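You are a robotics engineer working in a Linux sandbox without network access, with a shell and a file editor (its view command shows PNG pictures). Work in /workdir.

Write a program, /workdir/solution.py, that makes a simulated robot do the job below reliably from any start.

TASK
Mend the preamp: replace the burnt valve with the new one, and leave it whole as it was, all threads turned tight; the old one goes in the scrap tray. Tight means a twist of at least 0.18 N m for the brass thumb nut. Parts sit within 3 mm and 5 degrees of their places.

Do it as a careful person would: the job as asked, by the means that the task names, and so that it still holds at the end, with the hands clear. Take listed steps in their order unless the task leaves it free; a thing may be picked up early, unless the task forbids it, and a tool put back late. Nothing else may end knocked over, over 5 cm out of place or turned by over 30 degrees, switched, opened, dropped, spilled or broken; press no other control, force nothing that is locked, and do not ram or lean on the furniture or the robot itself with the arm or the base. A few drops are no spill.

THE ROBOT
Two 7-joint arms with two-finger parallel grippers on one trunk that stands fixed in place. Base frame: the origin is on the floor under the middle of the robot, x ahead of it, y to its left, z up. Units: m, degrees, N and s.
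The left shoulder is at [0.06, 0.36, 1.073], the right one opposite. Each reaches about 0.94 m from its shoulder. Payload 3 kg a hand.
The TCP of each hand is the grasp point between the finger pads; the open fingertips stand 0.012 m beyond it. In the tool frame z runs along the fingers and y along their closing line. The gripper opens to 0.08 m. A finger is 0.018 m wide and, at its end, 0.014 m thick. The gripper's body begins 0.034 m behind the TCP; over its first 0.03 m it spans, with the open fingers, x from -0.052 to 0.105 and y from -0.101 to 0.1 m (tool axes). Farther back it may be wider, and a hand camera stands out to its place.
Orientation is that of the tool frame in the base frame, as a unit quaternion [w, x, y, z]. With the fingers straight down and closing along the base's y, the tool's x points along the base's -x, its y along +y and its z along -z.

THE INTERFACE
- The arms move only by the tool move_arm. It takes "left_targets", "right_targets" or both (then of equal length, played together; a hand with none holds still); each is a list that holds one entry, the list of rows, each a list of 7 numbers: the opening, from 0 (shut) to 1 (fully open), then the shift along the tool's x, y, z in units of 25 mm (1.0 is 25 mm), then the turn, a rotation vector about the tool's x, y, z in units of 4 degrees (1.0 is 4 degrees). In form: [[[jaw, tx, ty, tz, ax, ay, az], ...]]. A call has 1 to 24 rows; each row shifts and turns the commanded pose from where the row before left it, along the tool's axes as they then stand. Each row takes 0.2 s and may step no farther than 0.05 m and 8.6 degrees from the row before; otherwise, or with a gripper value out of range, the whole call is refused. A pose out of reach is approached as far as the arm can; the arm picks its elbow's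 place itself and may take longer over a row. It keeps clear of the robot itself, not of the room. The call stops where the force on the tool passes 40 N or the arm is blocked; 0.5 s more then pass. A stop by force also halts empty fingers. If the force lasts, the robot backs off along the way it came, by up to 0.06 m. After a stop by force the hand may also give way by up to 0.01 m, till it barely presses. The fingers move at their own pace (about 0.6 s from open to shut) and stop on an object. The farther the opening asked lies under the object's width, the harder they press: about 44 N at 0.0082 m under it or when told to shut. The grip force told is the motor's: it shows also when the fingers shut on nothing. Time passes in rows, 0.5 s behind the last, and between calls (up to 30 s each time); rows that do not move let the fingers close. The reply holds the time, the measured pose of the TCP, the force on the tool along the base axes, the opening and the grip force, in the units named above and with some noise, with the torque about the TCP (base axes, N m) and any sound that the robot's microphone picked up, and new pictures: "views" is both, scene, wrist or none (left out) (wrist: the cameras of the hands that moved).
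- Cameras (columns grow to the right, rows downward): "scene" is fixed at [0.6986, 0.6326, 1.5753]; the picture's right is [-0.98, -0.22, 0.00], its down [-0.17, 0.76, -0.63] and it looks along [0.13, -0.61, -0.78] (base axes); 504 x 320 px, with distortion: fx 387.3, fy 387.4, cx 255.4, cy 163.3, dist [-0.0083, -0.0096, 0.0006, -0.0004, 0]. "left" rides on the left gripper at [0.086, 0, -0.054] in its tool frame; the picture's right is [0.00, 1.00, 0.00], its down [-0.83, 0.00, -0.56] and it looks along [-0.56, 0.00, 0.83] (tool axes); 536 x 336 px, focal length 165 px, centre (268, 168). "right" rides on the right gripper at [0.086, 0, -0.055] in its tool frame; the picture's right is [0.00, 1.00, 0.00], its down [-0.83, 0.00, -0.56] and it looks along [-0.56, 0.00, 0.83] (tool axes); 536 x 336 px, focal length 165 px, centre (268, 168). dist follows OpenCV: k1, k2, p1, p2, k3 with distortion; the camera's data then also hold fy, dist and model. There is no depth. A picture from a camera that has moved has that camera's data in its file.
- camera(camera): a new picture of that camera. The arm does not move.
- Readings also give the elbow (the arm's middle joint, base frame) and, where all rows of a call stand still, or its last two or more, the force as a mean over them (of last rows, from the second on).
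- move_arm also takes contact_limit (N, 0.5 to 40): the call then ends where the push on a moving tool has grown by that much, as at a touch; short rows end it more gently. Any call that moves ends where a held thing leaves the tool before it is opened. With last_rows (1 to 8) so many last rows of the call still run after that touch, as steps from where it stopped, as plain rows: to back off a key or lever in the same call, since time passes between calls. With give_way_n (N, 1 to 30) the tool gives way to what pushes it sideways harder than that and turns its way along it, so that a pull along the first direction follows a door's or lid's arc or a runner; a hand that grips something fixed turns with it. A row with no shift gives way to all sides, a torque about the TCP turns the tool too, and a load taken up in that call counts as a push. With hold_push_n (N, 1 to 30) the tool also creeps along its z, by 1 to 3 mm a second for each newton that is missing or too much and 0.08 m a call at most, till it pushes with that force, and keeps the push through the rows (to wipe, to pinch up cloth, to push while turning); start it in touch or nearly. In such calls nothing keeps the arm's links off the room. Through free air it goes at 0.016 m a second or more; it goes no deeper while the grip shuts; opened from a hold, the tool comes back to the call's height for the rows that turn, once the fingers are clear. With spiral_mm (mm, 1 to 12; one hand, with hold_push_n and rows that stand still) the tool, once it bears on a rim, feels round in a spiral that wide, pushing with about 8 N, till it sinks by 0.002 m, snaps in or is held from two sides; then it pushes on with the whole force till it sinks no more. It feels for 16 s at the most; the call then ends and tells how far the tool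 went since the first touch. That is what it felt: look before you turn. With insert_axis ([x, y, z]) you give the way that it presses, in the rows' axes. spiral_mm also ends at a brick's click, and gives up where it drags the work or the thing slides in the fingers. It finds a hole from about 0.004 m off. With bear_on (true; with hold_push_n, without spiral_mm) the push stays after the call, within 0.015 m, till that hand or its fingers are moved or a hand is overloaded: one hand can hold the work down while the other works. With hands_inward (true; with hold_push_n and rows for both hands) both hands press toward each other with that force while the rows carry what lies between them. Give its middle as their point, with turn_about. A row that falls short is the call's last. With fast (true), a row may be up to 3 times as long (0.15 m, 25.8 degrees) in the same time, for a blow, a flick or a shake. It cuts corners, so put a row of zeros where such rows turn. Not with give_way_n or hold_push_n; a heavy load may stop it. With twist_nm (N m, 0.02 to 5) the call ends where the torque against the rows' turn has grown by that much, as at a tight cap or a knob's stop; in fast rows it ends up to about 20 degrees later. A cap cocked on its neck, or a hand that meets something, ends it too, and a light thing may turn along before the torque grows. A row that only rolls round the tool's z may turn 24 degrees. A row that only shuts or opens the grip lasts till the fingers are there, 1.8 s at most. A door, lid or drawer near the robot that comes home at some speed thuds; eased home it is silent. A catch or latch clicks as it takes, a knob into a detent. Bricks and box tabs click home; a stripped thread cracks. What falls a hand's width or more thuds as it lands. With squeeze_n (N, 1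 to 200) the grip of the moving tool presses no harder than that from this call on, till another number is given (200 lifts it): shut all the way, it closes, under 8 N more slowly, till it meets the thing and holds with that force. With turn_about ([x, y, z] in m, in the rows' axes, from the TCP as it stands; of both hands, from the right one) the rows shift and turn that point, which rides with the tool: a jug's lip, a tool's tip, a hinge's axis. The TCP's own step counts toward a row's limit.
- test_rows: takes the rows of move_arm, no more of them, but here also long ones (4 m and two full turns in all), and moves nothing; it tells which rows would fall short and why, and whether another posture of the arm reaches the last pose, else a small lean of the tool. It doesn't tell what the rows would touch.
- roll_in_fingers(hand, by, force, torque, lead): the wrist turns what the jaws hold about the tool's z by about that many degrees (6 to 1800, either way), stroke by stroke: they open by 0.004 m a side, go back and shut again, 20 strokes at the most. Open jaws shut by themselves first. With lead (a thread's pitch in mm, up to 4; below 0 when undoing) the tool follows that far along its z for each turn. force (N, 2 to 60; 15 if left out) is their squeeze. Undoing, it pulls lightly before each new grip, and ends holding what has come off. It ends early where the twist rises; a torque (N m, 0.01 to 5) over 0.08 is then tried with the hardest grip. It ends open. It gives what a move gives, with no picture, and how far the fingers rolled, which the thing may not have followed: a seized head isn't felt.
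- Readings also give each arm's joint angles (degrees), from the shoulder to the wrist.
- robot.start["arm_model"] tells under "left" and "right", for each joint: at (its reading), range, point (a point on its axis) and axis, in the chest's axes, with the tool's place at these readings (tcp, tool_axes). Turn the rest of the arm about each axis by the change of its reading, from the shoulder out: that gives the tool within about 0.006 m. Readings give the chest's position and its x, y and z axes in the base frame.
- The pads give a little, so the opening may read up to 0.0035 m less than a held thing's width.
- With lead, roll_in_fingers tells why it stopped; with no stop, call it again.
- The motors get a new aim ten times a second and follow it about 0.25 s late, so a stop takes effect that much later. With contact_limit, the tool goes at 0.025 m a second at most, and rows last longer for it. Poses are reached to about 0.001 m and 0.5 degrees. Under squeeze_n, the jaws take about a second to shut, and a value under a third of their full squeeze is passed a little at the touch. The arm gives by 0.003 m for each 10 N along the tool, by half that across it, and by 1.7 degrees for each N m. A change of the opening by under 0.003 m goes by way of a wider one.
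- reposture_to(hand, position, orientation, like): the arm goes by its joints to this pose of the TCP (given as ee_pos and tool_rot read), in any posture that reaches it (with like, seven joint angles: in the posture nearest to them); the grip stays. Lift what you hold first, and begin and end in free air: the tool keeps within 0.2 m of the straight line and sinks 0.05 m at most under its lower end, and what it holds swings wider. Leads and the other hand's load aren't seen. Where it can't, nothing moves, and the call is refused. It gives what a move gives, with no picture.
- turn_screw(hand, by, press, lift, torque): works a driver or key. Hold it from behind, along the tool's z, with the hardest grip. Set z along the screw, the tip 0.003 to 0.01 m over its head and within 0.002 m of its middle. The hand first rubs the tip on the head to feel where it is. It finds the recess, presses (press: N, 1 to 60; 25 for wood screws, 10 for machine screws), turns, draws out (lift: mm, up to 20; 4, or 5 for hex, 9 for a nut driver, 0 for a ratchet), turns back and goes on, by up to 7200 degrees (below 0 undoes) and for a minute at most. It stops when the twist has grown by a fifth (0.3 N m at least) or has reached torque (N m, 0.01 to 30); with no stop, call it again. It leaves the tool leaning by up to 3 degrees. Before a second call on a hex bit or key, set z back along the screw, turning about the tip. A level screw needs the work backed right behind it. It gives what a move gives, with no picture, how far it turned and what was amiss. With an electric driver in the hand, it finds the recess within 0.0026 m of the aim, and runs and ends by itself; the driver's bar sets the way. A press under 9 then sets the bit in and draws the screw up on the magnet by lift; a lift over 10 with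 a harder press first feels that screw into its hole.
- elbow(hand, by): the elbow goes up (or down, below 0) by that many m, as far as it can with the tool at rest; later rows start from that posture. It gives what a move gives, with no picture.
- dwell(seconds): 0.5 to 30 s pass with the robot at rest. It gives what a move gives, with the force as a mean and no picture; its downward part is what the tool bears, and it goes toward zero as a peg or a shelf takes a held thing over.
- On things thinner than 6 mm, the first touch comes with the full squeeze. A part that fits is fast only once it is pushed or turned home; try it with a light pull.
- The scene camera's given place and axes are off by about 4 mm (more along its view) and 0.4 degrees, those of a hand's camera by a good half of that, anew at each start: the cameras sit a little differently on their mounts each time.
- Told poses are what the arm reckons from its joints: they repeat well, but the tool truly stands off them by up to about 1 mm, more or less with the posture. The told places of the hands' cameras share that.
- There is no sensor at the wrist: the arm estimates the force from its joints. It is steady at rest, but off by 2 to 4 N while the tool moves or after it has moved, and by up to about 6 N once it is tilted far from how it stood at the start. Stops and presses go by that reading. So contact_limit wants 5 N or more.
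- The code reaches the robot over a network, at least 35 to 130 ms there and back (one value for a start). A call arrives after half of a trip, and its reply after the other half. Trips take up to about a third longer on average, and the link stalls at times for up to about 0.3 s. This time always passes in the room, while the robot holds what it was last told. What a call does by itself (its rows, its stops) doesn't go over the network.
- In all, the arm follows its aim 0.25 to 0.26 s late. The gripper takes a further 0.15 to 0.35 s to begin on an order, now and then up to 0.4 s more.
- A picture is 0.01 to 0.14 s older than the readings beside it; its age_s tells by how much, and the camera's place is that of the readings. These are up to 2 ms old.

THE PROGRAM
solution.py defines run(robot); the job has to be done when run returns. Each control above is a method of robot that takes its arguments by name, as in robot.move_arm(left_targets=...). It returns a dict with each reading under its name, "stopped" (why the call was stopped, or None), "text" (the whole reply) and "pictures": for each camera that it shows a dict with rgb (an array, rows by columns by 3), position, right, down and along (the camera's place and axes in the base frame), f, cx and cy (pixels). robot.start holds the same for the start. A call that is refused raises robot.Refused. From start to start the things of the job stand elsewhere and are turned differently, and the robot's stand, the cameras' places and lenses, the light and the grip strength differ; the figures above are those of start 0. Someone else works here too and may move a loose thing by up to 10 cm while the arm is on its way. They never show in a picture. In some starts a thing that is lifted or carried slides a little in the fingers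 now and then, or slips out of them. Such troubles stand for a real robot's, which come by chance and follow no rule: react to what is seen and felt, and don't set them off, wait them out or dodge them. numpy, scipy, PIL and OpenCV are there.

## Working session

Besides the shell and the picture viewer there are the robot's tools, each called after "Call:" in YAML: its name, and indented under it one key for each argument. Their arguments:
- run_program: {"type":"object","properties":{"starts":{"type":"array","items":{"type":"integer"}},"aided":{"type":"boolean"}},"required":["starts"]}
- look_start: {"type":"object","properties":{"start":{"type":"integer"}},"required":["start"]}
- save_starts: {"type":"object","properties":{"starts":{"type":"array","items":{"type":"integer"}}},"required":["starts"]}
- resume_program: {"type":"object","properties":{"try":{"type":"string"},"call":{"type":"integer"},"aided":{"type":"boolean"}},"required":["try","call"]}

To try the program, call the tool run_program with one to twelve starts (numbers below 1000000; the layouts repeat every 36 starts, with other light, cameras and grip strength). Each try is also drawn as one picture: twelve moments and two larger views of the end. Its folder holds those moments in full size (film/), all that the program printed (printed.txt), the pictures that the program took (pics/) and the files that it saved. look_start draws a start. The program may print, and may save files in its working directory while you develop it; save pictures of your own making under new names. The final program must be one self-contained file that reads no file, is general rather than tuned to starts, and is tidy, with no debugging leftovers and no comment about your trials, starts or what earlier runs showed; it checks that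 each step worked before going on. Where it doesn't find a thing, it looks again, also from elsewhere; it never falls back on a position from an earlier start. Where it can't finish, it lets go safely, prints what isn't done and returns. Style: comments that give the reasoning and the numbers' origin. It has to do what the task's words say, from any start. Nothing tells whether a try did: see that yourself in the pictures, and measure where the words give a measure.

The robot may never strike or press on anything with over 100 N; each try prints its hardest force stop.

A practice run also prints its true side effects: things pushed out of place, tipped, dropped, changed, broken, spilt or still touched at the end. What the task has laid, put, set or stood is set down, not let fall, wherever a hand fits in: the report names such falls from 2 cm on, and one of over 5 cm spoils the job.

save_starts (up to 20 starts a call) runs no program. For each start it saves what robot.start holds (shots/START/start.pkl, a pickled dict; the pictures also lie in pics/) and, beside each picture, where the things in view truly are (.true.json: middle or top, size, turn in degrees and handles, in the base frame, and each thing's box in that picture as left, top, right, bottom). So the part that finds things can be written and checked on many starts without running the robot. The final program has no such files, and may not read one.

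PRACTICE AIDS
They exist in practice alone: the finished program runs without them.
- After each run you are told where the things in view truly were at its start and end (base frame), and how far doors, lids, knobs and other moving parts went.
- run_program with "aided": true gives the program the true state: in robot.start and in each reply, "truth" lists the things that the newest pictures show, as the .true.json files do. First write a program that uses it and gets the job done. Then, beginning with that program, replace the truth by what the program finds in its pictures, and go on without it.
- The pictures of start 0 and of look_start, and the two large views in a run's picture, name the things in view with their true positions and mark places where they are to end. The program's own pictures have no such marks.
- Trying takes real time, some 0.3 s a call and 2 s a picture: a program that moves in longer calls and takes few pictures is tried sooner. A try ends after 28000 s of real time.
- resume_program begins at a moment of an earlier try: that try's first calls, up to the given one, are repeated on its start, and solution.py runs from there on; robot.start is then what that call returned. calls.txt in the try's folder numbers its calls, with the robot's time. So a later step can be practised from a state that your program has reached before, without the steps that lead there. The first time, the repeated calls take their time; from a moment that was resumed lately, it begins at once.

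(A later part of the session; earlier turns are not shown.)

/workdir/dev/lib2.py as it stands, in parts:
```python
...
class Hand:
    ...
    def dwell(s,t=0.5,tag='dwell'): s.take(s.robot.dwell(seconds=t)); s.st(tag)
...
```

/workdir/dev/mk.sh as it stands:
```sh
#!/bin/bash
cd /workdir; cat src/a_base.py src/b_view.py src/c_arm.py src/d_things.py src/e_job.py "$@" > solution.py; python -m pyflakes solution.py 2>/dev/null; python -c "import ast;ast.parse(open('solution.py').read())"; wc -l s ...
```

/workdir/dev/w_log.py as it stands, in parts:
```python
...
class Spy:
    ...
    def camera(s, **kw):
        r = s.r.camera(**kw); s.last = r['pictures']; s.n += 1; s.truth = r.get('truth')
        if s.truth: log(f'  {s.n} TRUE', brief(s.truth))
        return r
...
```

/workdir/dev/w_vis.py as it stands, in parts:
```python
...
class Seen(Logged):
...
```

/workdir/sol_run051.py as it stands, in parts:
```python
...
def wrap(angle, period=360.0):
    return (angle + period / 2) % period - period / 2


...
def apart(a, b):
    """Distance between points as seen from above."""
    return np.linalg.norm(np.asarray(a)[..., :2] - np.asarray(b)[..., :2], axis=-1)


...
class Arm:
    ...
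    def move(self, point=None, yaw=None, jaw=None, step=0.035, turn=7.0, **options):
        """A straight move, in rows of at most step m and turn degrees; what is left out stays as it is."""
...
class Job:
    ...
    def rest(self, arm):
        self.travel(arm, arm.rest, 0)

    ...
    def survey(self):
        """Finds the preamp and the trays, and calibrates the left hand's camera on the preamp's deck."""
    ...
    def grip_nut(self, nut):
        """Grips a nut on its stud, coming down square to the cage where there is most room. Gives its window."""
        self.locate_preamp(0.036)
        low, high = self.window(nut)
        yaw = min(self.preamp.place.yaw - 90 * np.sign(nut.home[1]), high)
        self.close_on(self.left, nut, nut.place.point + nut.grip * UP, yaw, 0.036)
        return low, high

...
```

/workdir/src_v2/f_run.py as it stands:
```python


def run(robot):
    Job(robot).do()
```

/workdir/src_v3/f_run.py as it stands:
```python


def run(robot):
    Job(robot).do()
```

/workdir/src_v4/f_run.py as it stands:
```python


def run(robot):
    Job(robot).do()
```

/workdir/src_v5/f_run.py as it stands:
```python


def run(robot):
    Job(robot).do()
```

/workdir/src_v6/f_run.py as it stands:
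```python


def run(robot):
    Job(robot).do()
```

Call:
resume_program:
  try: "051_start209"
  call: 522
  aided: true

```text
start 209: the program ran to its end; ended at 1519 s after 173 calls; force stops 0; side effects: none; picture: runs/053_start209/film.png
truly, at the start (base frame, m): preamp middle [0.8, 0.09, 0.777], turned -105.0 degrees; valve cage middle [0.772, 0.118, 0.811], turned -105.0 degrees; new valve middle [0.799, 0.326, 0.75], turned -78.0 degrees; valve shield can middle [0.772, 0.118, 0.807], turned -105.0 degrees; brass thumb nut middle [0.789, 0.182, 0.787], turned -105.0 degrees; brass thumb nut middle [0.755, 0.054, 0.787], turned -105.0 degrees; scrap tray top [0.809, -0.154, 0.724], turned -99.0 degrees; preamp level knob middle [0.699, 0.032, 0.747], turned to 83.0 degrees (shut 0.0, open 300.0); preamp bass knob middle [0.71, 0.075, 0.747], turned to 65.0 degrees (shut 0.0, open 300.0); scrap tray middle [0.809, -0.154, 0.734], turned -99.0 degrees
truly, at the end (base frame, m): preamp middle [0.803, 0.089, 0.777], turned -105.0 degrees; valve cage middle [0.775, 0.118, 0.811], turned -105.0 degrees; valve shield can middle [0.775, 0.117, 0.807], turned -106.0 degrees; brass thumb nut middle [0.792, 0.181, 0.787], turned -89.0 degrees; brass thumb nut middle [0.758, 0.054, 0.787], turned -150.0 degrees; burnt valve middle [0.808, -0.157, 0.749], turned -90.0 degrees; scrap tray top [0.809, -0.154, 0.724], turned -99.0 degrees; spare valve tray middle [0.799, 0.326, 0.729], turned -78.0 degrees; preamp gain knob middle [0.725, 0.118, 0.747], turned to 47.0 degrees (shut 0.0, open 300.0); preamp bass knob middle [0.713, 0.075, 0.747], turned to 65.0 degrees (shut 0.0, open 300.0)
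truly, parts that move: preamp level knob turns from 0 (shut) to 300 (open) degrees: 83 at the start, 83 to 83 on the way, 83 at the end; preamp bass knob turns from 0 (shut) to 300 (open) degrees: 65 at the start, 65 to 65 on the way, 65 at the end; preamp gain knob turns from 0 (shut) to 300 (open) degrees: 47 at the start, 47 to 47 on the way, 47 at the end
tighter 0:+0.28Nm/-1deg -2:+0.29Nm/-2deg -4:+0.27Nm/-3deg -6:+0.33Nm/-3deg -9:+0.25Nm/-4deg
looser  0:+0.02Nm/-4deg 1:-0.05Nm/-3deg 2:-0.20Nm/-3deg 3:-0.13Nm/-2deg 5:-0.28Nm/-1deg 8:-0.31Nm/+1deg 12:-0.28Nm/+5deg 18:-0.24Nm/+12deg
tighter 0:+0.29Nm/+0deg -2:+0.34Nm/-1deg -4:+0.33Nm/-2deg -6:+0.34Nm/-2deg -9:+0.40Nm/-3deg
looser  0:+0.05Nm/-3deg 1:-0.11Nm/-3deg 2:-0.08Nm/-3deg 3:-0.19Nm/-2deg 5:-0.15Nm/-1deg 8:-0.27Nm/+1deg 12:-0.27Nm/+5deg 18:-0.09Nm/+11deg
```

```bash
cd /workdir; grep -E "squeeze|loosened" runs/*/printed.txt | head -30; for r in runs/050_start1*; do echo $r $(grep -E " l n3 " $r/log.txt | grep -oE "g0\.02[0-9]*/[0-9]+" | tail -1); done; grep -oE "g0\.02[0-9]*/[0-9]+" runs/052_start200/log.txt | head -12 | tr '\n' ' '; echo;  grep -oE "g0\.02[0-9]*/[0-9]+" runs/053_start209/log.txt | head -12| tr '\n' ' '
```

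```text
runs/028_start50/printed.txt:loosened -19.0
runs/028_start50/printed.txt:squeeze 6 5.1 [-74.0, -74.0]
runs/028_start50/printed.txt:squeeze 10 10.3 [-78.0, -81.0]
runs/028_start50/printed.txt:squeeze 14 11.6 [-86.0, -86.0]
runs/028_start50/printed.txt:squeeze 18 14.9 [-88.0, -89.0]
runs/028_start50/printed.txt:squeeze 24 22.8 [-95.0, -95.0]
runs/028_start50/printed.txt:squeeze 30 24.8 [-96.0, -97.0]
runs/028_start50/printed.txt:squeeze 200 42.1 [-107.0, -108.0]
runs/028_start69/printed.txt:loosened -23.0
runs/028_start69/printed.txt:squeeze 6 8.0 [-81.0, -83.0]
runs/028_start69/printed.txt:squeeze 10 7.9 [-86.0, -88.0]
runs/028_start69/printed.txt:squeeze 14 11.4 [-91.0, -92.0]
runs/028_start69/printed.txt:squeeze 18 15.2 [-97.0, -98.0]
runs/028_start69/printed.txt:squeeze 24 21.7 [-99.0, -100.0]
runs/028_start69/printed.txt:squeeze 30 32.1 [-108.0, -109.0]
runs/028_start69/printed.txt:squeeze 200 32.2 [-110.0, -111.0]
runs/050_start133 g0.0238/32
runs/050_start134 g0.024/33
runs/050_start135 g0.0232/44
runs/050_start136 g0.0238/35
runs/050_start137 g0.0232/31
runs/050_start138 g0.0232/40
runs/050_start139 g0.0235/39
runs/050_start140 g0.0236/37
runs/050_start141 g0.024/33
runs/050_start142 g0.0233/40
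g0.0245/33 g0.0238/33 g0.023/32 g0.0238/33 g0.0245/33 g0.0248/33 g0.0247/33 g0.0238/33 g0.0238/33 g0.0236/33 g0.0232/33 g0.0232/33 
g0.0248/39 g0.0234/39 g0.0234/39 g0.0241/39 g0.0248/39 g0.0248/40 g0.0241/39 g0.0234/40 g0.0234/39 g0.0234/39 g0.0238/39 g0.0238/39 
```

```bash
cd /workdir; cat > dev/x13.py <<'E'


def run(robot):
    """Does a stroke with a limited squeeze still turn the nuts on?"""
    job = Seen(robot); a = job.left; job.survey()
    def true_yaw():
        job.spy.camera(camera='scene'); T = job.spy.truth
        n = min([t for t in T if 'nut' in t['name']], key=lambda t: apart(t['centre'], a.position))
        p = [t for t in T if t['name'] == 'preamp'][0]
        return wrap(n['yaw'] - p['yaw']) if apart(n['centre'], a.position) < .01 else float('nan')
    for nut in job.nuts:
        a.move(jaw=.036, squeeze_n=5)
        low, high = job.grip_nut(nut); y0 = true_yaw()
        for sq in (22, 200):
            a.move(jaw=.031, squeeze_n=sq); a.move(yaw=high); a.move(jaw=0); tz = []
            for y in np.linspace(high, low, 13)[1:]:
                a.move(yaw=y); r = robot.dwell(seconds=1); tz.append(r['left_torque'][2])
            a.move(jaw=.033)
            print('squeeze', r['left_gripper_force'], 'twist', np.round(tz, 2), 'nut moved', wrap(true_yaw() - y0))
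    job.rest(a)
E
dev/mk.sh dev/w_log.py dev/w_vis.py dev/x13.py
```

```text
1327 solution.py
```

Call:
resume_program:
  try: "051_start200"
  call: 465
  aided: true

```text
start 200: the program ran to its end; ended at 1349 s after 159 calls; force stops 0; side effects: none; picture: runs/054_start200/film.png
truly, at the start (base frame, m): preamp middle [0.81, 0.09, 0.777], turned -77.0 degrees; valve cage middle [0.772, 0.102, 0.811], turned -77.0 degrees; new valve middle [0.82, 0.355, 0.75], turned -92.0 degrees; valve shield can middle [0.772, 0.102, 0.807], turned -77.0 degrees; brass thumb nut middle [0.758, 0.166, 0.787], turned -77.0 degrees; brass thumb nut middle [0.787, 0.038, 0.787], turned -77.0 degrees; scrap tray top [0.795, -0.18, 0.724], turned -80.0 degrees
truly, at the end (base frame, m): preamp middle [0.807, 0.089, 0.777], turned -77.0 degrees; valve cage middle [0.77, 0.102, 0.811], turned -77.0 degrees; valve shield can middle [0.77, 0.101, 0.807], turned -77.0 degrees; brass thumb nut middle [0.755, 0.165, 0.787], turned -71.0 degrees; brass thumb nut middle [0.785, 0.037, 0.787], turned -24.0 degrees; burnt valve middle [0.794, -0.179, 0.749], turned -90.0 degrees; scrap tray top [0.795, -0.18, 0.724], turned -80.0 degrees; spare valve tray middle [0.82, 0.355, 0.729], turned -92.0 degrees; preamp gain knob middle [0.726, 0.078, 0.747], turned to 47.0 degrees (shut 0.0, open 300.0)
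truly, parts that move: preamp gain knob turns from 0 (shut) to 300 (open) degrees: 47 at the start, 47 to 47 on the way, 47 at the end; preamp level knob turns from 0 (shut) to 300 (open) degrees: 83 at the start, 83 to 83 on the way, 83 at the end; preamp bass knob turns from 0 (shut) to 300 (open) degrees: 65 at the start, 65 to 65 on the way, 65 at the end
squeeze 19.7 twist [-0.15 -0.06 -0.07 -0.15 -0.14 -0.24 -0.33 -0.37 -0.27 -0.04 -0.01 -0.03] nut moved 0.0
squeeze 32.8 twist [ 0.02 -0.08 -0.09 -0.15 -0.21 -0.31 -0.32 -0.25 -0.45 -0.14 -0.04  0.13] nut moved -1.0
squeeze 20.9 twist [-0.32 -0.2  -0.22 -0.21 -0.19 -0.22  0.01 -0.18 -0.02 -0.01 -0.18 -0.1 ] nut moved 0.0
squeeze 33.4 twist [-0.24 -0.3  -0.28 -0.22 -0.47 -0.17  0.1   0.04  0.1  -0.01 -0.12 -0.06] nut moved -2.0
```

```bash
cd /workdir; grep -E " l n" runs/054_start200/log.txt | sed -n '14,200p' | awk '{for(i=1;i<=NF;i++){if($i~/^y-?[0-9]/)y=$i; if($i~/^g0/)g=$i; if($i~/^Tz/)t=$i}; printf "%s %s %s | ", y,g,t; if(NR%6==0)print ""}'
```

```text
y-77.1 g0.0356/0 Tz-0.19 | y-76.6 g0.0356/0 Tz-0.22 | y-76.6 g0.0254/6 Tz-0.21 | y-76.6 g0.0313/0 Tz-0.25 | y-54.1 g0.0313/0 Tz-0.21 | y-54.1 g0.0241/19 Tz-0.11 | 
y-57.6 g0.0245/20 Tz0.0 | y-61.5 g0.0248/22 Tz0.03 | y-65.1 g0.0248/22 Tz0.08 | y-69.0 g0.025/20 Tz-0.1 | y-72.8 g0.025/20 Tz0.04 | y-76.6 g0.0248/19 Tz-0.2 | 
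y-80.3 g0.0247/19 Tz-0.2 | y-84.1 g0.0243/17 Tz-0.34 | y-88.1 g0.0238/19 Tz-0.25 | y-91.6 g0.0236/18 Tz0.0 | y-95.2 g0.0236/18 Tz-0.11 | y-98.8 g0.0239/20 Tz-0.03 | 
y-99.5 g0.0329/0 Tz-0.21 | y-99.5 g0.031/0 Tz-0.19 | y-54.2 g0.031/0 Tz-0.24 | y-54.1 g0.0238/33 Tz-0.17 | y-57.3 g0.0241/33 Tz0.09 | y-61.1 g0.0245/33 Tz0.13 | 
y-64.9 g0.0247/33 Tz0.09 | y-68.9 g0.0248/33 Tz0.05 | y-72.6 g0.0248/33 Tz-0.12 | y-76.4 g0.0247/33 Tz-0.04 | y-80.2 g0.0245/33 Tz-0.17 | y-84.0 g0.0241/33 Tz-0.15 | 
y-87.9 g0.0236/32 Tz-0.24 | y-91.6 g0.0232/33 Tz0.0 | y-94.8 g0.0232/33 Tz0.2 | y-98.4 g0.0236/33 Tz0.29 | y-98.5 g0.0326/0 Tz-0.22 | y-98.5 g0.0356/0 Tz-0.22 | 
y-99.5 g0.0356/0 Tz-0.29 | y13.3 g0.0356/0 Tz-0.28 | y13.1 g0.0356/0 Tz-0.3 | y103.5 g0.0356/0 Tz-0.15 | y103.3 g0.0356/0 Tz-0.21 | y103.4 g0.0356/0 Tz-0.13 | 
y103.3 g0.025/7 Tz-0.17 | y103.3 g0.0311/0 Tz-0.14 | y110.1 g0.0311/0 Tz-0.2 | y110.0 g0.025/19 Tz-0.24 | y107.0 g0.025/19 Tz-0.25 | y103.8 g0.0248/18 Tz-0.27 | 
y100.4 g0.0245/18 Tz-0.23 | y97.3 g0.0241/18 Tz-0.21 | y93.6 g0.0236/17 Tz-0.2 | y91.1 g0.0236/20 Tz-0.02 | y88.1 g0.0236/20 Tz0.06 | y85.1 g0.0239/21 Tz0.02 | 
y81.7 g0.0243/22 Tz0.06 | y77.9 g0.0247/20 Tz-0.02 | y75.0 g0.0248/20 Tz0.01 | y71.7 g0.025/21 Tz-0.09 | y71.6 g0.0329/0 Tz-0.12 | y71.6 g0.031/0 Tz-0.19 | 
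y110.1 g0.031/0 Tz-0.21 | y110.0 g0.0247/33 Tz-0.23 | y107.2 g0.0247/33 Tz0.03 | y103.9 g0.0245/33 Tz0.0 | y100.2 g0.0241/33 Tz-0.2 | y97.3 g0.0238/33 Tz-0.17 | 
y94.0 g0.0234/33 Tz-0.4 | y91.0 g0.0232/33 Tz-0.11 | y88.6 g0.0232/33 Tz0.11 | y85.1 g0.0236/33 Tz0.23 | y81.9 g0.0239/33 Tz0.24 | y78.9 g0.0241/33 Tz0.02 | 
y75.3 g0.0245/33 Tz0.12 | y71.9 g0.0247/33 Tz0.18 | y71.6 g0.0328/0 Tz-0.13 | y71.0 g0.0328/0 Tz-0.16 | y0.1 g0.0328/0 Tz-0.25 | 
```

```bash
cd /workdir; dev/mk.sh src/f_run.py; cmp solution.py sol_run051.py && echo same
```

```text
1240 solution.py
same
```

Call:
run_program:
  starts: [1001,1002,1003,1004,1005,1006,1007,1008,1009,1010,1011,1012]

```text
start 1001: the program ran to its end; ended at 1153 s after 476 calls; force stops 0; side effects: none; picture: runs/055_start1001/film.png
truly, at the start (base frame, m): preamp middle [0.8, 0.09, 0.777], turned -105.0 degrees; valve cage middle [0.772, 0.118, 0.811], turned -105.0 degrees; new valve middle [0.799, 0.326, 0.75], turned -78.0 degrees; valve shield can middle [0.772, 0.118, 0.807], turned -105.0 degrees; brass thumb nut middle [0.789, 0.182, 0.787], turned -105.0 degrees; brass thumb nut middle [0.755, 0.054, 0.787], turned -105.0 degrees; scrap tray top [0.809, -0.154, 0.724], turned -99.0 degrees; spare valve tray middle [0.799, 0.326, 0.729], turned -78.0 degrees; preamp gain knob middle [0.722, 0.119, 0.747], turned to 47.0 degrees (shut 0.0, open 300.0); preamp bass knob middle [0.71, 0.075, 0.747], turned to 65.0 degrees (shut 0.0, open 300.0); scrap tray middle [0.809, -0.154, 0.734], turned -99.0 degrees
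truly, at the end (base frame, m): preamp middle [0.802, 0.089, 0.777], turned -105.0 degrees; valve cage middle [0.775, 0.118, 0.811], turned -105.0 degrees; valve shield can middle [0.774, 0.117, 0.807], turned -105.0 degrees; brass thumb nut middle [0.791, 0.181, 0.787], turned -74.0 degrees; brass thumb nut middle [0.757, 0.054, 0.787], turned -148.0 degrees; burnt valve middle [0.81, -0.154, 0.749], turned -90.0 degrees; scrap tray top [0.809, -0.154, 0.724], turned -99.0 degrees; spare valve tray middle [0.799, 0.326, 0.729], turned -78.0 degrees; preamp gain knob middle [0.724, 0.118, 0.747], turned to 47.0 degrees (shut 0.0, open 300.0); preamp bass knob middle [0.713, 0.074, 0.747], turned to 65.0 degrees (shut 0.0, open 300.0)
truly, parts that move: preamp gain knob turns from 0 (shut) to 300 (open) degrees: 47 at the start, 47 to 47 on the way, 47 at the end; preamp bass knob turns from 0 (shut) to 300 (open) degrees: 65 at the start, 65 to 65 on the way, 65 at the end; preamp level knob turns from 0 (shut) to 300 (open) degrees: 83 at the start, 83 to 83 on the way, 83 at the end
Setback: the left thumb nut slipped out of the fingers.
The preamp is mended.

start 1002: the program ran to its end; ended at 1073 s after 439 calls; force stops 0; side effects: none; picture: runs/055_start1002/film.png
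truly, at the start (base frame, m): preamp middle [0.799, 0.099, 0.777], turned -86.0 degrees; valve cage middle [0.763, 0.116, 0.811], turned -86.0 degrees; new valve middle [0.792, 0.325, 0.75], turned -105.0 degrees; valve shield can middle [0.763, 0.116, 0.807], turned -86.0 degrees; brass thumb nut middle [0.758, 0.182, 0.787], turned -86.0 degrees; brass thumb nut middle [0.769, 0.05, 0.787], turned -86.0 degrees; scrap tray top [0.797, -0.176, 0.724], turned -91.0 degrees; preamp gain knob middle [0.716, 0.1, 0.747], turned to 47.0 degrees (shut 0.0, open 300.0); preamp bass knob middle [0.72, 0.055, 0.747], turned to 65.0 degrees (shut 0.0, open 300.0); scrap tray middle [0.797, -0.176, 0.734], turned -91.0 degrees; preamp level knob middle [0.723, 0.01, 0.747], turned to 83.0 degrees (shut 0.0, open 300.0)
truly, at the end (base frame, m): preamp middle [0.802, 0.099, 0.777], turned -85.0 degrees; valve cage middle [0.766, 0.116, 0.811], turned -85.0 degrees; valve shield can middle [0.766, 0.116, 0.807], turned -85.0 degrees; brass thumb nut middle [0.761, 0.182, 0.787], turned -80.0 degrees; brass thumb nut middle [0.771, 0.05, 0.787], turned -87.0 degrees; burnt valve middle [0.799, -0.175, 0.749], turned -90.0 degrees; scrap tray top [0.797, -0.176, 0.724], turned -91.0 degrees; spare valve tray middle [0.792, 0.325, 0.729], turned -105.0 degrees; preamp gain knob middle [0.719, 0.099, 0.747], turned to 47.0 degrees (shut 0.0, open 300.0)
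truly, parts that move: preamp gain knob turns from 0 (shut) to 300 (open) degrees: 47 at the start, 47 to 47 on the way, 47 at the end; preamp bass knob turns from 0 (shut) to 300 (open) degrees: 65 at the start, 65 to 65 on the way, 65 at the end; preamp level knob turns from 0 (shut) to 300 (open) degrees: 83 at the start, 83 to 83 on the way, 83 at the end
The preamp is mended.

start 1003: the program ran to its end; ended at 1141 s after 487 calls; force stops 0; side effects: none; picture: runs/055_start1003/film.png
truly, at the start (base frame, m): preamp middle [0.785, 0.089, 0.777], turned -93.0 degrees; valve cage middle [0.753, 0.111, 0.811], turned -93.0 degrees; new valve middle [0.799, 0.333, 0.75], turned -92.0 degrees; valve shield can middle [0.753, 0.111, 0.807], turned -93.0 degrees; brass thumb nut middle [0.756, 0.177, 0.787], turned -93.0 degrees; brass thumb nut middle [0.749, 0.045, 0.787], turned -93.0 degrees; scrap tray top [0.797, -0.148, 0.724], turned -75.0 degrees; preamp gain knob middle [0.704, 0.101, 0.747], turned to 47.0 degrees (shut 0.0, open 300.0); preamp level knob middle [0.699, 0.012, 0.747], turned to 83.0 degrees (shut 0.0, open 300.0); preamp bass knob middle [0.701, 0.056, 0.747], turned to 65.0 degrees (shut 0.0, open 300.0); spare valve tray middle [0.799, 0.333, 0.729], turned -92.0 degrees
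truly, at the end (base frame, m): preamp middle [0.786, 0.088, 0.777], turned -93.0 degrees; valve cage middle [0.754, 0.111, 0.811], turned -93.0 degrees; valve shield can middle [0.753, 0.11, 0.807], turned -92.0 degrees; brass thumb nut middle [0.756, 0.176, 0.787], turned -101.0 degrees; brass thumb nut middle [0.75, 0.044, 0.787], turned -105.0 degrees; burnt valve middle [0.799, -0.149, 0.749], turned -90.0 degrees; scrap tray top [0.797, -0.148, 0.724], turned -75.0 degrees; spare valve tray middle [0.799, 0.333, 0.729], turned -92.0 degrees; preamp gain knob middle [0.704, 0.1, 0.747], turned to 47.0 degrees (shut 0.0, open 300.0)
truly, parts that move: preamp gain knob turns from 0 (shut) to 300 (open) degrees: 47 at the start, 47 to 47 on the way, 47 at the end; preamp level knob turns from 0 (shut) to 300 (open) degrees: 83 at the start, 83 to 83 on the way, 83 at the end; preamp bass knob turns from 0 (shut) to 300 (open) degrees: 65 at the start, 65 to 65 on the way, 65 at the end
Setback: the valve shield can hangs too low or askew in the fingers.
The preamp is mended.

start 1004: the program ran to its end; ended at 1081 s after 436 calls; force stops 0; side effects: none; picture: runs/055_start1004/film.png
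truly, at the start (base frame, m): preamp middle [0.802, 0.102, 0.777], turned -110.0 degrees; valve cage middle [0.777, 0.132, 0.811], turned -110.0 degrees; new valve middle [0.807, 0.325, 0.75], turned -97.0 degrees; valve shield can middle [0.777, 0.132, 0.807], turned -110.0 degrees; brass thumb nut middle [0.8, 0.194, 0.787], turned -110.0 degrees; brass thumb nut middle [0.754, 0.07, 0.787], turned -110.0 degrees; scrap tray top [0.814, -0.17, 0.724], turned -102.0 degrees; scrap tray middle [0.814, -0.17, 0.734], turned -102.0 degrees; preamp level knob middle [0.696, 0.053, 0.747], turned to 83.0 degrees (shut 0.0, open 300.0); preamp bass knob middle [0.712, 0.095, 0.747], turned to 65.0 degrees (shut 0.0, open 300.0)
truly, at the end (base frame, m): preamp middle [0.803, 0.102, 0.777], turned -111.0 degrees; valve cage middle [0.779, 0.133, 0.811], turned -111.0 degrees; valve shield can middle [0.779, 0.132, 0.807], turned -111.0 degrees; brass thumb nut middle [0.802, 0.194, 0.787], turned -105.0 degrees; brass thumb nut middle [0.755, 0.071, 0.787], turned -17.0 degrees; burnt valve middle [0.815, -0.169, 0.749], turned -90.0 degrees; scrap tray top [0.814, -0.17, 0.724], turned -102.0 degrees; spare valve tray middle [0.807, 0.325, 0.729], turned -97.0 degrees; preamp gain knob middle [0.729, 0.138, 0.747], turned to 47.0 degrees (shut 0.0, open 300.0); preamp bass knob middle [0.713, 0.096, 0.747], turned to 65.0 degrees (shut 0.0, open 300.0)
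truly, parts that move: preamp level knob turns from 0 (shut) to 300 (open) degrees: 83 at the start, 83 to 83 on the way, 83 at the end; preamp bass knob turns from 0 (shut) to 300 (open) degrees: 65 at the start, 65 to 65 on the way, 65 at the end; preamp gain knob turns from 0 (shut) to 300 (open) degrees: 47 at the start, 47 to 47 on the way, 47 at the end
The preamp is mended.

start 1005: the program ran to its end; ended at 1212 s after 502 calls; force stops 0; side effects: none; picture: runs/055_start1005/film.png
truly, at the start (base frame, m): preamp middle [0.783, 0.085, 0.777], turned -74.0 degrees; valve cage middle [0.745, 0.095, 0.811], turned -74.0 degrees; new valve middle [0.808, 0.322, 0.75], turned -81.0 degrees; valve shield can middle [0.745, 0.095, 0.807], turned -74.0 degrees; brass thumb nut middle [0.727, 0.159, 0.787], turned -74.0 degrees; brass thumb nut middle [0.763, 0.032, 0.787], turned -74.0 degrees; scrap tray top [0.803, -0.146, 0.724], turned -102.0 degrees; preamp level knob middle [0.726, -0.016, 0.747], turned to 83.0 degrees (shut 0.0, open 300.0); scrap tray middle [0.803, -0.146, 0.734], turned -102.0 degrees; preamp bass knob middle [0.714, 0.027, 0.747], turned to 65.0 degrees (shut 0.0, open 300.0); preamp gain knob middle [0.702, 0.07, 0.747], turned to 47.0 degrees (shut 0.0, open 300.0)
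truly, at the end (base frame, m): preamp middle [0.784, 0.084, 0.777], turned -75.0 degrees; valve cage middle [0.746, 0.095, 0.811], turned -75.0 degrees; valve shield can middle [0.746, 0.094, 0.807], turned -75.0 degrees; brass thumb nut middle [0.728, 0.158, 0.787], turned -67.0 degrees; brass thumb nut middle [0.763, 0.031, 0.787], turned -36.0 degrees; burnt valve middle [0.804, -0.145, 0.749], turned -90.0 degrees; scrap tray top [0.803, -0.146, 0.724], turned -102.0 degrees; spare valve tray middle [0.808, 0.322, 0.729], turned -81.0 degrees; preamp gain knob middle [0.702, 0.069, 0.747], turned to 47.0 degrees (shut 0.0, open 300.0)
truly, parts that move: preamp level knob turns from 0 (shut) to 300 (open) degrees: 83 at the start, 83 to 83 on the way, 83 at the end; preamp bass knob turns from 0 (shut) to 300 (open) degrees: 65 at the start, 65 to 65 on the way, 65 at the end; preamp gain knob turns from 0 (shut) to 300 (open) degrees: 47 at the start, 47 to 47 on the way, 47 at the end
The preamp is mended.

start 1006: the program ran to its end; ended at 1095 s after 458 calls; force stops 0; side effects: none; picture: runs/055_start1006/film.png
truly, at the start (base frame, m): preamp middle [0.785, 0.101, 0.777], turned -94.0 degrees; valve cage middle [0.752, 0.124, 0.811], turned -94.0 degrees; new valve middle [0.821, 0.34, 0.75], turned -104.0 degrees; valve shield can middle [0.752, 0.124, 0.807], turned -94.0 degrees; brass thumb nut middle [0.757, 0.19, 0.787], turned -94.0 degrees; brass thumb nut middle [0.748, 0.058, 0.787], turned -94.0 degrees; scrap tray top [0.825, -0.123, 0.724], turned -100.0 degrees; preamp level knob middle [0.697, 0.025, 0.747], turned to 83.0 degrees (shut 0.0, open 300.0); preamp bass knob middle [0.7, 0.07, 0.747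], turned to 65.0 degrees (shut 0.0, open 300.0); scrap tray middle [0.825, -0.123, 0.734], turned -100.0 degrees; preamp gain knob middle [0.703, 0.115, 0.747], turned to 47.0 degrees (shut 0.0, open 300.0)
truly, at the end (base frame, m): preamp middle [0.785, 0.102, 0.777], turned -94.0 degrees; valve cage middle [0.754, 0.124, 0.811], turned -94.0 degrees; valve shield can middle [0.753, 0.124, 0.807], turned -94.0 degrees; brass thumb nut middle [0.758, 0.19, 0.787], turned -90.0 degrees; brass thumb nut middle [0.748, 0.058, 0.787], turned -90.0 degrees; burnt valve middle [0.825, -0.124, 0.749], turned -60.0 degrees; scrap tray top [0.825, -0.123, 0.724], turned -100.0 degrees; spare valve tray middle [0.82, 0.34, 0.729], turned -104.0 degrees; preamp gain knob middle [0.704, 0.115, 0.747], turned to 47.0 degrees (shut 0.0, open 300.0); preamp bass knob middle [0.701, 0.07, 0.747], turned to 65.0 degrees (shut 0.0, open 300.0)
truly, parts that move: preamp level knob turns from 0 (shut) to 300 (open) degrees: 83 at the start, 83 to 83 on the way, 83 at the end; preamp bass knob turns from 0 (shut) to 300 (open) degrees: 65 at the start, 65 to 65 on the way, 65 at the end; preamp gain knob turns from 0 (shut) to 300 (open) degrees: 47 at the start, 47 to 47 on the way, 47 at the end
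The preamp is mended.

start 1007: the program ran to its end; ended at 1091 s after 431 calls; force stops 0; side effects: none; picture: runs/055_start1007/film.png
truly, at the start (base frame, m): preamp middle [0.797, 0.088, 0.777], turned -105.0 degrees; valve cage middle [0.769, 0.116, 0.811], turned -105.0 degrees; new valve middle [0.826, 0.347, 0.75], turned -62.0 degrees; valve shield can middle [0.769, 0.116, 0.807], turned -105.0 degrees; brass thumb nut middle [0.786, 0.18, 0.787], turned -105.0 degrees; brass thumb nut middle [0.753, 0.052, 0.787], turned -105.0 degrees; scrap tray top [0.827, -0.153, 0.724], turned -95.0 degrees; preamp level knob middle [0.697, 0.029, 0.747], turned to 83.0 degrees (shut 0.0, open 300.0); spare valve tray middle [0.826, 0.347, 0.729], turned -62.0 degrees; preamp bass knob middle [0.708, 0.072, 0.747], turned to 65.0 degrees (shut 0.0, open 300.0); preamp gain knob middle [0.72, 0.116, 0.747], turned to 47.0 degrees (shut 0.0, open 300.0); scrap tray middle [0.827, -0.153, 0.734], turned -95.0 degrees
truly, at the end (base frame, m): preamp middle [0.796, 0.088, 0.777], turned -105.0 degrees; valve cage middle [0.769, 0.116, 0.811], turned -105.0 degrees; valve shield can middle [0.769, 0.116, 0.807], turned -105.0 degrees; brass thumb nut middle [0.785, 0.18, 0.787], turned -100.0 degrees; brass thumb nut middle [0.752, 0.052, 0.787], turned -99.0 degrees; burnt valve middle [0.827, -0.151, 0.749], turned -120.0 degrees; scrap tray top [0.827, -0.153, 0.724], turned -95.0 degrees; spare valve tray middle [0.826, 0.347, 0.729], turned -62.0 degrees; preamp gain knob middle [0.719, 0.116, 0.747], turned to 47.0 degrees (shut 0.0, open 300.0); preamp bass knob middle [0.707, 0.073, 0.747], turned to 65.0 degrees (shut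 0.0, open 300.0)
truly, parts that move: preamp level knob turns from 0 (shut) to 300 (open) degrees: 83 at the start, 83 to 83 on the way, 83 at the end; preamp bass knob turns from 0 (shut) to 300 (open) degrees: 65 at the start, 65 to 65 on the way, 65 at the end; preamp gain knob turns from 0 (shut) to 300 (open) degrees: 47 at the start, 47 to 47 on the way, 47 at the end
The preamp is mended.

start 1008: the program ran to its end; ended at 1245 s after 572 calls; force stops 0; side effects: none; picture: runs/055_start1008/film.png
truly, at the start (base frame, m): preamp middle [0.81, 0.107, 0.777], turned -98.0 degrees; valve cage middle [0.78, 0.131, 0.811], turned -98.0 degrees; new valve middle [0.815, 0.333, 0.75], turned -100.0 degrees; valve shield can middle [0.78, 0.131, 0.807], turned -98.0 degrees; brass thumb nut middle [0.789, 0.197, 0.787], turned -98.0 degrees; brass thumb nut middle [0.77, 0.066, 0.787], turned -98.0 degrees; scrap tray top [0.801, -0.172, 0.724], turned -99.0 degrees
truly, at the end (base frame, m): preamp middle [0.81, 0.107, 0.777], turned -98.0 degrees; valve cage middle [0.78, 0.131, 0.811], turned -98.0 degrees; valve shield can middle [0.779, 0.131, 0.807], turned -99.0 degrees; brass thumb nut middle [0.789, 0.197, 0.787], turned -96.0 degrees; brass thumb nut middle [0.77, 0.066, 0.787], turned -96.0 degrees; burnt valve middle [0.802, -0.174, 0.749], turned -90.0 degrees; scrap tray top [0.801, -0.172, 0.724], turned -99.0 degrees; spare valve tray middle [0.815, 0.333, 0.729], turned -100.0 degrees; preamp gain knob middle [0.73, 0.126, 0.747], turned to 47.0 degrees (shut 0.0, open 300.0); preamp bass knob middle [0.723, 0.081, 0.747], turned to 65.0 degrees (shut 0.0, open 300.0)
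truly, parts that move: preamp level knob turns from 0 (shut) to 300 (open) degrees: 83 at the start, 83 to 83 on the way, 83 at the end; preamp bass knob turns from 0 (shut) to 300 (open) degrees: 65 at the start, 65 to 65 on the way, 65 at the end; preamp gain knob turns from 0 (shut) to 300 (open) degrees: 47 at the start, 47 to 47 on the way, 47 at the end
Setback: the valve cage hangs too low or askew in the fingers.
The preamp is mended.

start 1009: the program ran to its end; ended at 1098 s after 450 calls; force stops 0; side effects: none; picture: runs/055_start1009/film.png
truly, at the start (base frame, m): preamp middle [0.78, 0.112, 0.777], turned -82.0 degrees; valve cage middle [0.744, 0.127, 0.811], turned -82.0 degrees; new valve middle [0.797, 0.348, 0.75], turned -102.0 degrees; valve shield can middle [0.744, 0.127, 0.807], turned -82.0 degrees; brass thumb nut middle [0.735, 0.192, 0.787], turned -82.0 degrees; brass thumb nut middle [0.753, 0.061, 0.787], turned -82.0 degrees; scrap tray top [0.795, -0.172, 0.724], turned -110.0 degrees; spare valve tray middle [0.797, 0.348, 0.729], turned -102.0 degrees; preamp level knob middle [0.71, 0.019, 0.747], turned to 83.0 degrees (shut 0.0, open 300.0); preamp gain knob middle [0.698, 0.108, 0.747], turned to 47.0 degrees (shut 0.0, open 300.0); preamp bass knob middle [0.704, 0.063, 0.747], turned to 65.0 degrees (shut 0.0, open 300.0); scrap tray middle [0.795, -0.172, 0.734], turned -110.0 degrees
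truly, at the end (base frame, m): preamp middle [0.778, 0.111, 0.777], turned -82.0 degrees; valve cage middle [0.742, 0.128, 0.811], turned -82.0 degrees; valve shield can middle [0.741, 0.127, 0.807], turned -82.0 degrees; brass thumb nut middle [0.732, 0.192, 0.787], turned -79.0 degrees; brass thumb nut middle [0.75, 0.061, 0.787], turned 3.0 degrees; burnt valve middle [0.793, -0.174, 0.749], turned -90.0 degrees; scrap tray top [0.795, -0.172, 0.724], turned -110.0 degrees; spare valve tray middle [0.797, 0.348, 0.729], turned -102.0 degrees; preamp gain knob middle [0.695, 0.108, 0.747], turned to 47.0 degrees (shut 0.0, open 300.0)
truly, parts that move: preamp level knob turns from 0 (shut) to 300 (open) degrees: 83 at the start, 83 to 83 on the way, 83 at the end; preamp gain knob turns from 0 (shut) to 300 (open) degrees: 47 at the start, 47 to 47 on the way, 47 at the end; preamp bass knob turns from 0 (shut) to 300 (open) degrees: 65 at the start, 65 to 65 on the way, 65 at the end
The preamp is mended.

start 1010: the program ran to its end; ended at 1194 s after 522 calls; force stops 0; side effects: none; picture: runs/055_start1010/film.png
truly, at the start (base frame, m): preamp middle [0.811, 0.093, 0.777], turned -83.0 degrees; valve cage middle [0.775, 0.108, 0.811], turned -83.0 degrees; new valve middle [0.818, 0.355, 0.75], turned -108.0 degrees; valve shield can middle [0.775, 0.108, 0.807], turned -83.0 degrees; brass thumb nut middle [0.767, 0.174, 0.787], turned -83.0 degrees; brass thumb nut middle [0.783, 0.043, 0.787], turned -83.0 degrees; scrap tray top [0.79, -0.161, 0.724], turned -89.0 degrees; scrap tray middle [0.79, -0.161, 0.734], turned -89.0 degrees; preamp level knob middle [0.74, 0.001, 0.747], turned to 83.0 degrees (shut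 0.0, open 300.0); preamp bass knob middle [0.734, 0.045, 0.747], turned to 65.0 degrees (shut 0.0, open 300.0); preamp gain knob middle [0.729, 0.09, 0.747], turned to 47.0 degrees (shut 0.0, open 300.0)
truly, at the end (base frame, m): preamp middle [0.809, 0.092, 0.777], turned -83.0 degrees; valve cage middle [0.774, 0.109, 0.811], turned -83.0 degrees; valve shield can middle [0.773, 0.108, 0.807], turned -82.0 degrees; brass thumb nut middle [0.765, 0.173, 0.787], turned -80.0 degrees; brass thumb nut middle [0.781, 0.042, 0.787], turned -103.0 degrees; burnt valve middle [0.791, -0.158, 0.749], turned -90.0 degrees; scrap tray top [0.79, -0.161, 0.724], turned -89.0 degrees; spare valve tray middle [0.818, 0.355, 0.729], turned -108.0 degrees; preamp gain knob middle [0.727, 0.089, 0.747], turned to 47.0 degrees (shut 0.0, open 300.0)
truly, parts that move: preamp level knob turns from 0 (shut) to 300 (open) degrees: 83 at the start, 83 to 83 on the way, 83 at the end; preamp bass knob turns from 0 (shut) to 300 (open) degrees: 65 at the start, 65 to 65 on the way, 65 at the end; preamp gain knob turns from 0 (shut) to 300 (open) degrees: 47 at the start, 47 to 47 on the way, 47 at the end
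Setback: the valve shield can hangs too low or askew in the fingers.
The preamp is mended.

start 1011: the program ran to its end; ended at 1041 s after 438 calls; force stops 0; side effects: none; picture: runs/055_start1011/film.png
truly, at the start (base frame, m): preamp middle [0.791, 0.095, 0.777], turned -111.0 degrees; valve cage middle [0.767, 0.126, 0.811], turned -111.0 degrees; new valve middle [0.805, 0.347, 0.75], turned -104.0 degrees; valve shield can middle [0.767, 0.126, 0.807], turned -111.0 degrees; brass thumb nut middle [0.79, 0.188, 0.787], turned -111.0 degrees; brass thumb nut middle [0.743, 0.065, 0.787], turned -111.0 degrees; scrap tray top [0.822, -0.145, 0.724], turned -91.0 degrees; preamp level knob middle [0.685, 0.048, 0.747], turned to 83.0 degrees (shut 0.0, open 300.0); scrap tray middle [0.822, -0.145, 0.734], turned -91.0 degrees; preamp bass knob middle [0.701, 0.09, 0.747], turned to 65.0 degrees (shut 0.0, open 300.0); spare valve tray middle [0.805, 0.347, 0.729], turned -104.0 degrees; preamp gain knob middle [0.717, 0.132, 0.747], turned to 47.0 degrees (shut 0.0, open 300.0)
truly, at the end (base frame, m): preamp middle [0.79, 0.096, 0.777], turned -111.0 degrees; valve cage middle [0.766, 0.126, 0.811], turned -111.0 degrees; valve shield can middle [0.765, 0.127, 0.807], turned -111.0 degrees; brass thumb nut middle [0.789, 0.188, 0.787], turned -109.0 degrees; brass thumb nut middle [0.742, 0.065, 0.787], turned -108.0 degrees; burnt valve middle [0.821, -0.146, 0.749], turned -120.0 degrees; scrap tray top [0.822, -0.145, 0.724], turned -91.0 degrees; spare valve tray middle [0.805, 0.347, 0.729], turned -104.0 degrees; preamp gain knob middle [0.716, 0.132, 0.747], turned to 47.0 degrees (shut 0.0, open 300.0); preamp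 bass knob middle [0.7, 0.09, 0.747], turned to 65.0 degrees (shut 0.0, open 300.0)
truly, parts that move: preamp level knob turns from 0 (shut) to 300 (open) degrees: 83 at the start, 83 to 83 on the way, 83 at the end; preamp bass knob turns from 0 (shut) to 300 (open) degrees: 65 at the start, 65 to 65 on the way, 65 at the end; preamp gain knob turns from 0 (shut) to 300 (open) degrees: 47 at the start, 47 to 47 on the way, 47 at the end
The preamp is mended.

start 1012: the program ran to its end; ended at 1069 s after 427 calls; force stops 0; side effects: none; picture: runs/055_start1012/film.png
truly, at the start (base frame, m): preamp middle [0.805, 0.093, 0.777], turned -97.0 degrees; valve cage middle [0.773, 0.117, 0.811], turned -97.0 degrees; new valve middle [0.803, 0.365, 0.75], turned -124.0 degrees; valve shield can middle [0.773, 0.117, 0.807], turned -97.0 degrees; brass thumb nut middle [0.781, 0.183, 0.787], turned -97.0 degrees; brass thumb nut middle [0.765, 0.052, 0.787], turned -97.0 degrees; scrap tray top [0.801, -0.165, 0.724], turned -78.0 degrees; preamp level knob middle [0.713, 0.021, 0.747], turned to 83.0 degrees (shut 0.0, open 300.0); preamp bass knob middle [0.719, 0.066, 0.747], turned to 65.0 degrees (shut 0.0, open 300.0); scrap tray middle [0.801, -0.165, 0.734], turned -78.0 degrees; preamp gain knob middle [0.724, 0.11, 0.747], turned to 47.0 degrees (shut 0.0, open 300.0)
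truly, at the end (base frame, m): preamp middle [0.805, 0.093, 0.777], turned -97.0 degrees; valve cage middle [0.774, 0.116, 0.811], turned -97.0 degrees; valve shield can middle [0.774, 0.117, 0.807], turned -97.0 degrees; brass thumb nut middle [0.782, 0.182, 0.787], turned -93.0 degrees; brass thumb nut middle [0.765, 0.051, 0.787], turned -44.0 degrees; burnt valve middle [0.802, -0.165, 0.749], turned -90.0 degrees; scrap tray top [0.801, -0.165, 0.724], turned -78.0 degrees; spare valve tray middle [0.803, 0.365, 0.729], turned -124.0 degrees; preamp gain knob middle [0.724, 0.11, 0.747], turned to 47.0 degrees (shut 0.0, open 300.0)
truly, parts that move: preamp level knob turns from 0 (shut) to 300 (open) degrees: 83 at the start, 83 to 83 on the way, 83 at the end; preamp bass knob turns from 0 (shut) to 300 (open) degrees: 65 at the start, 65 to 65 on the way, 65 at the end; preamp gain knob turns from 0 (shut) to 300 (open) degrees: 47 at the start, 47 to 47 on the way, 47 at the end
Setback: the right thumb nut slipped out of the fingers.
The preamp is mended.
```

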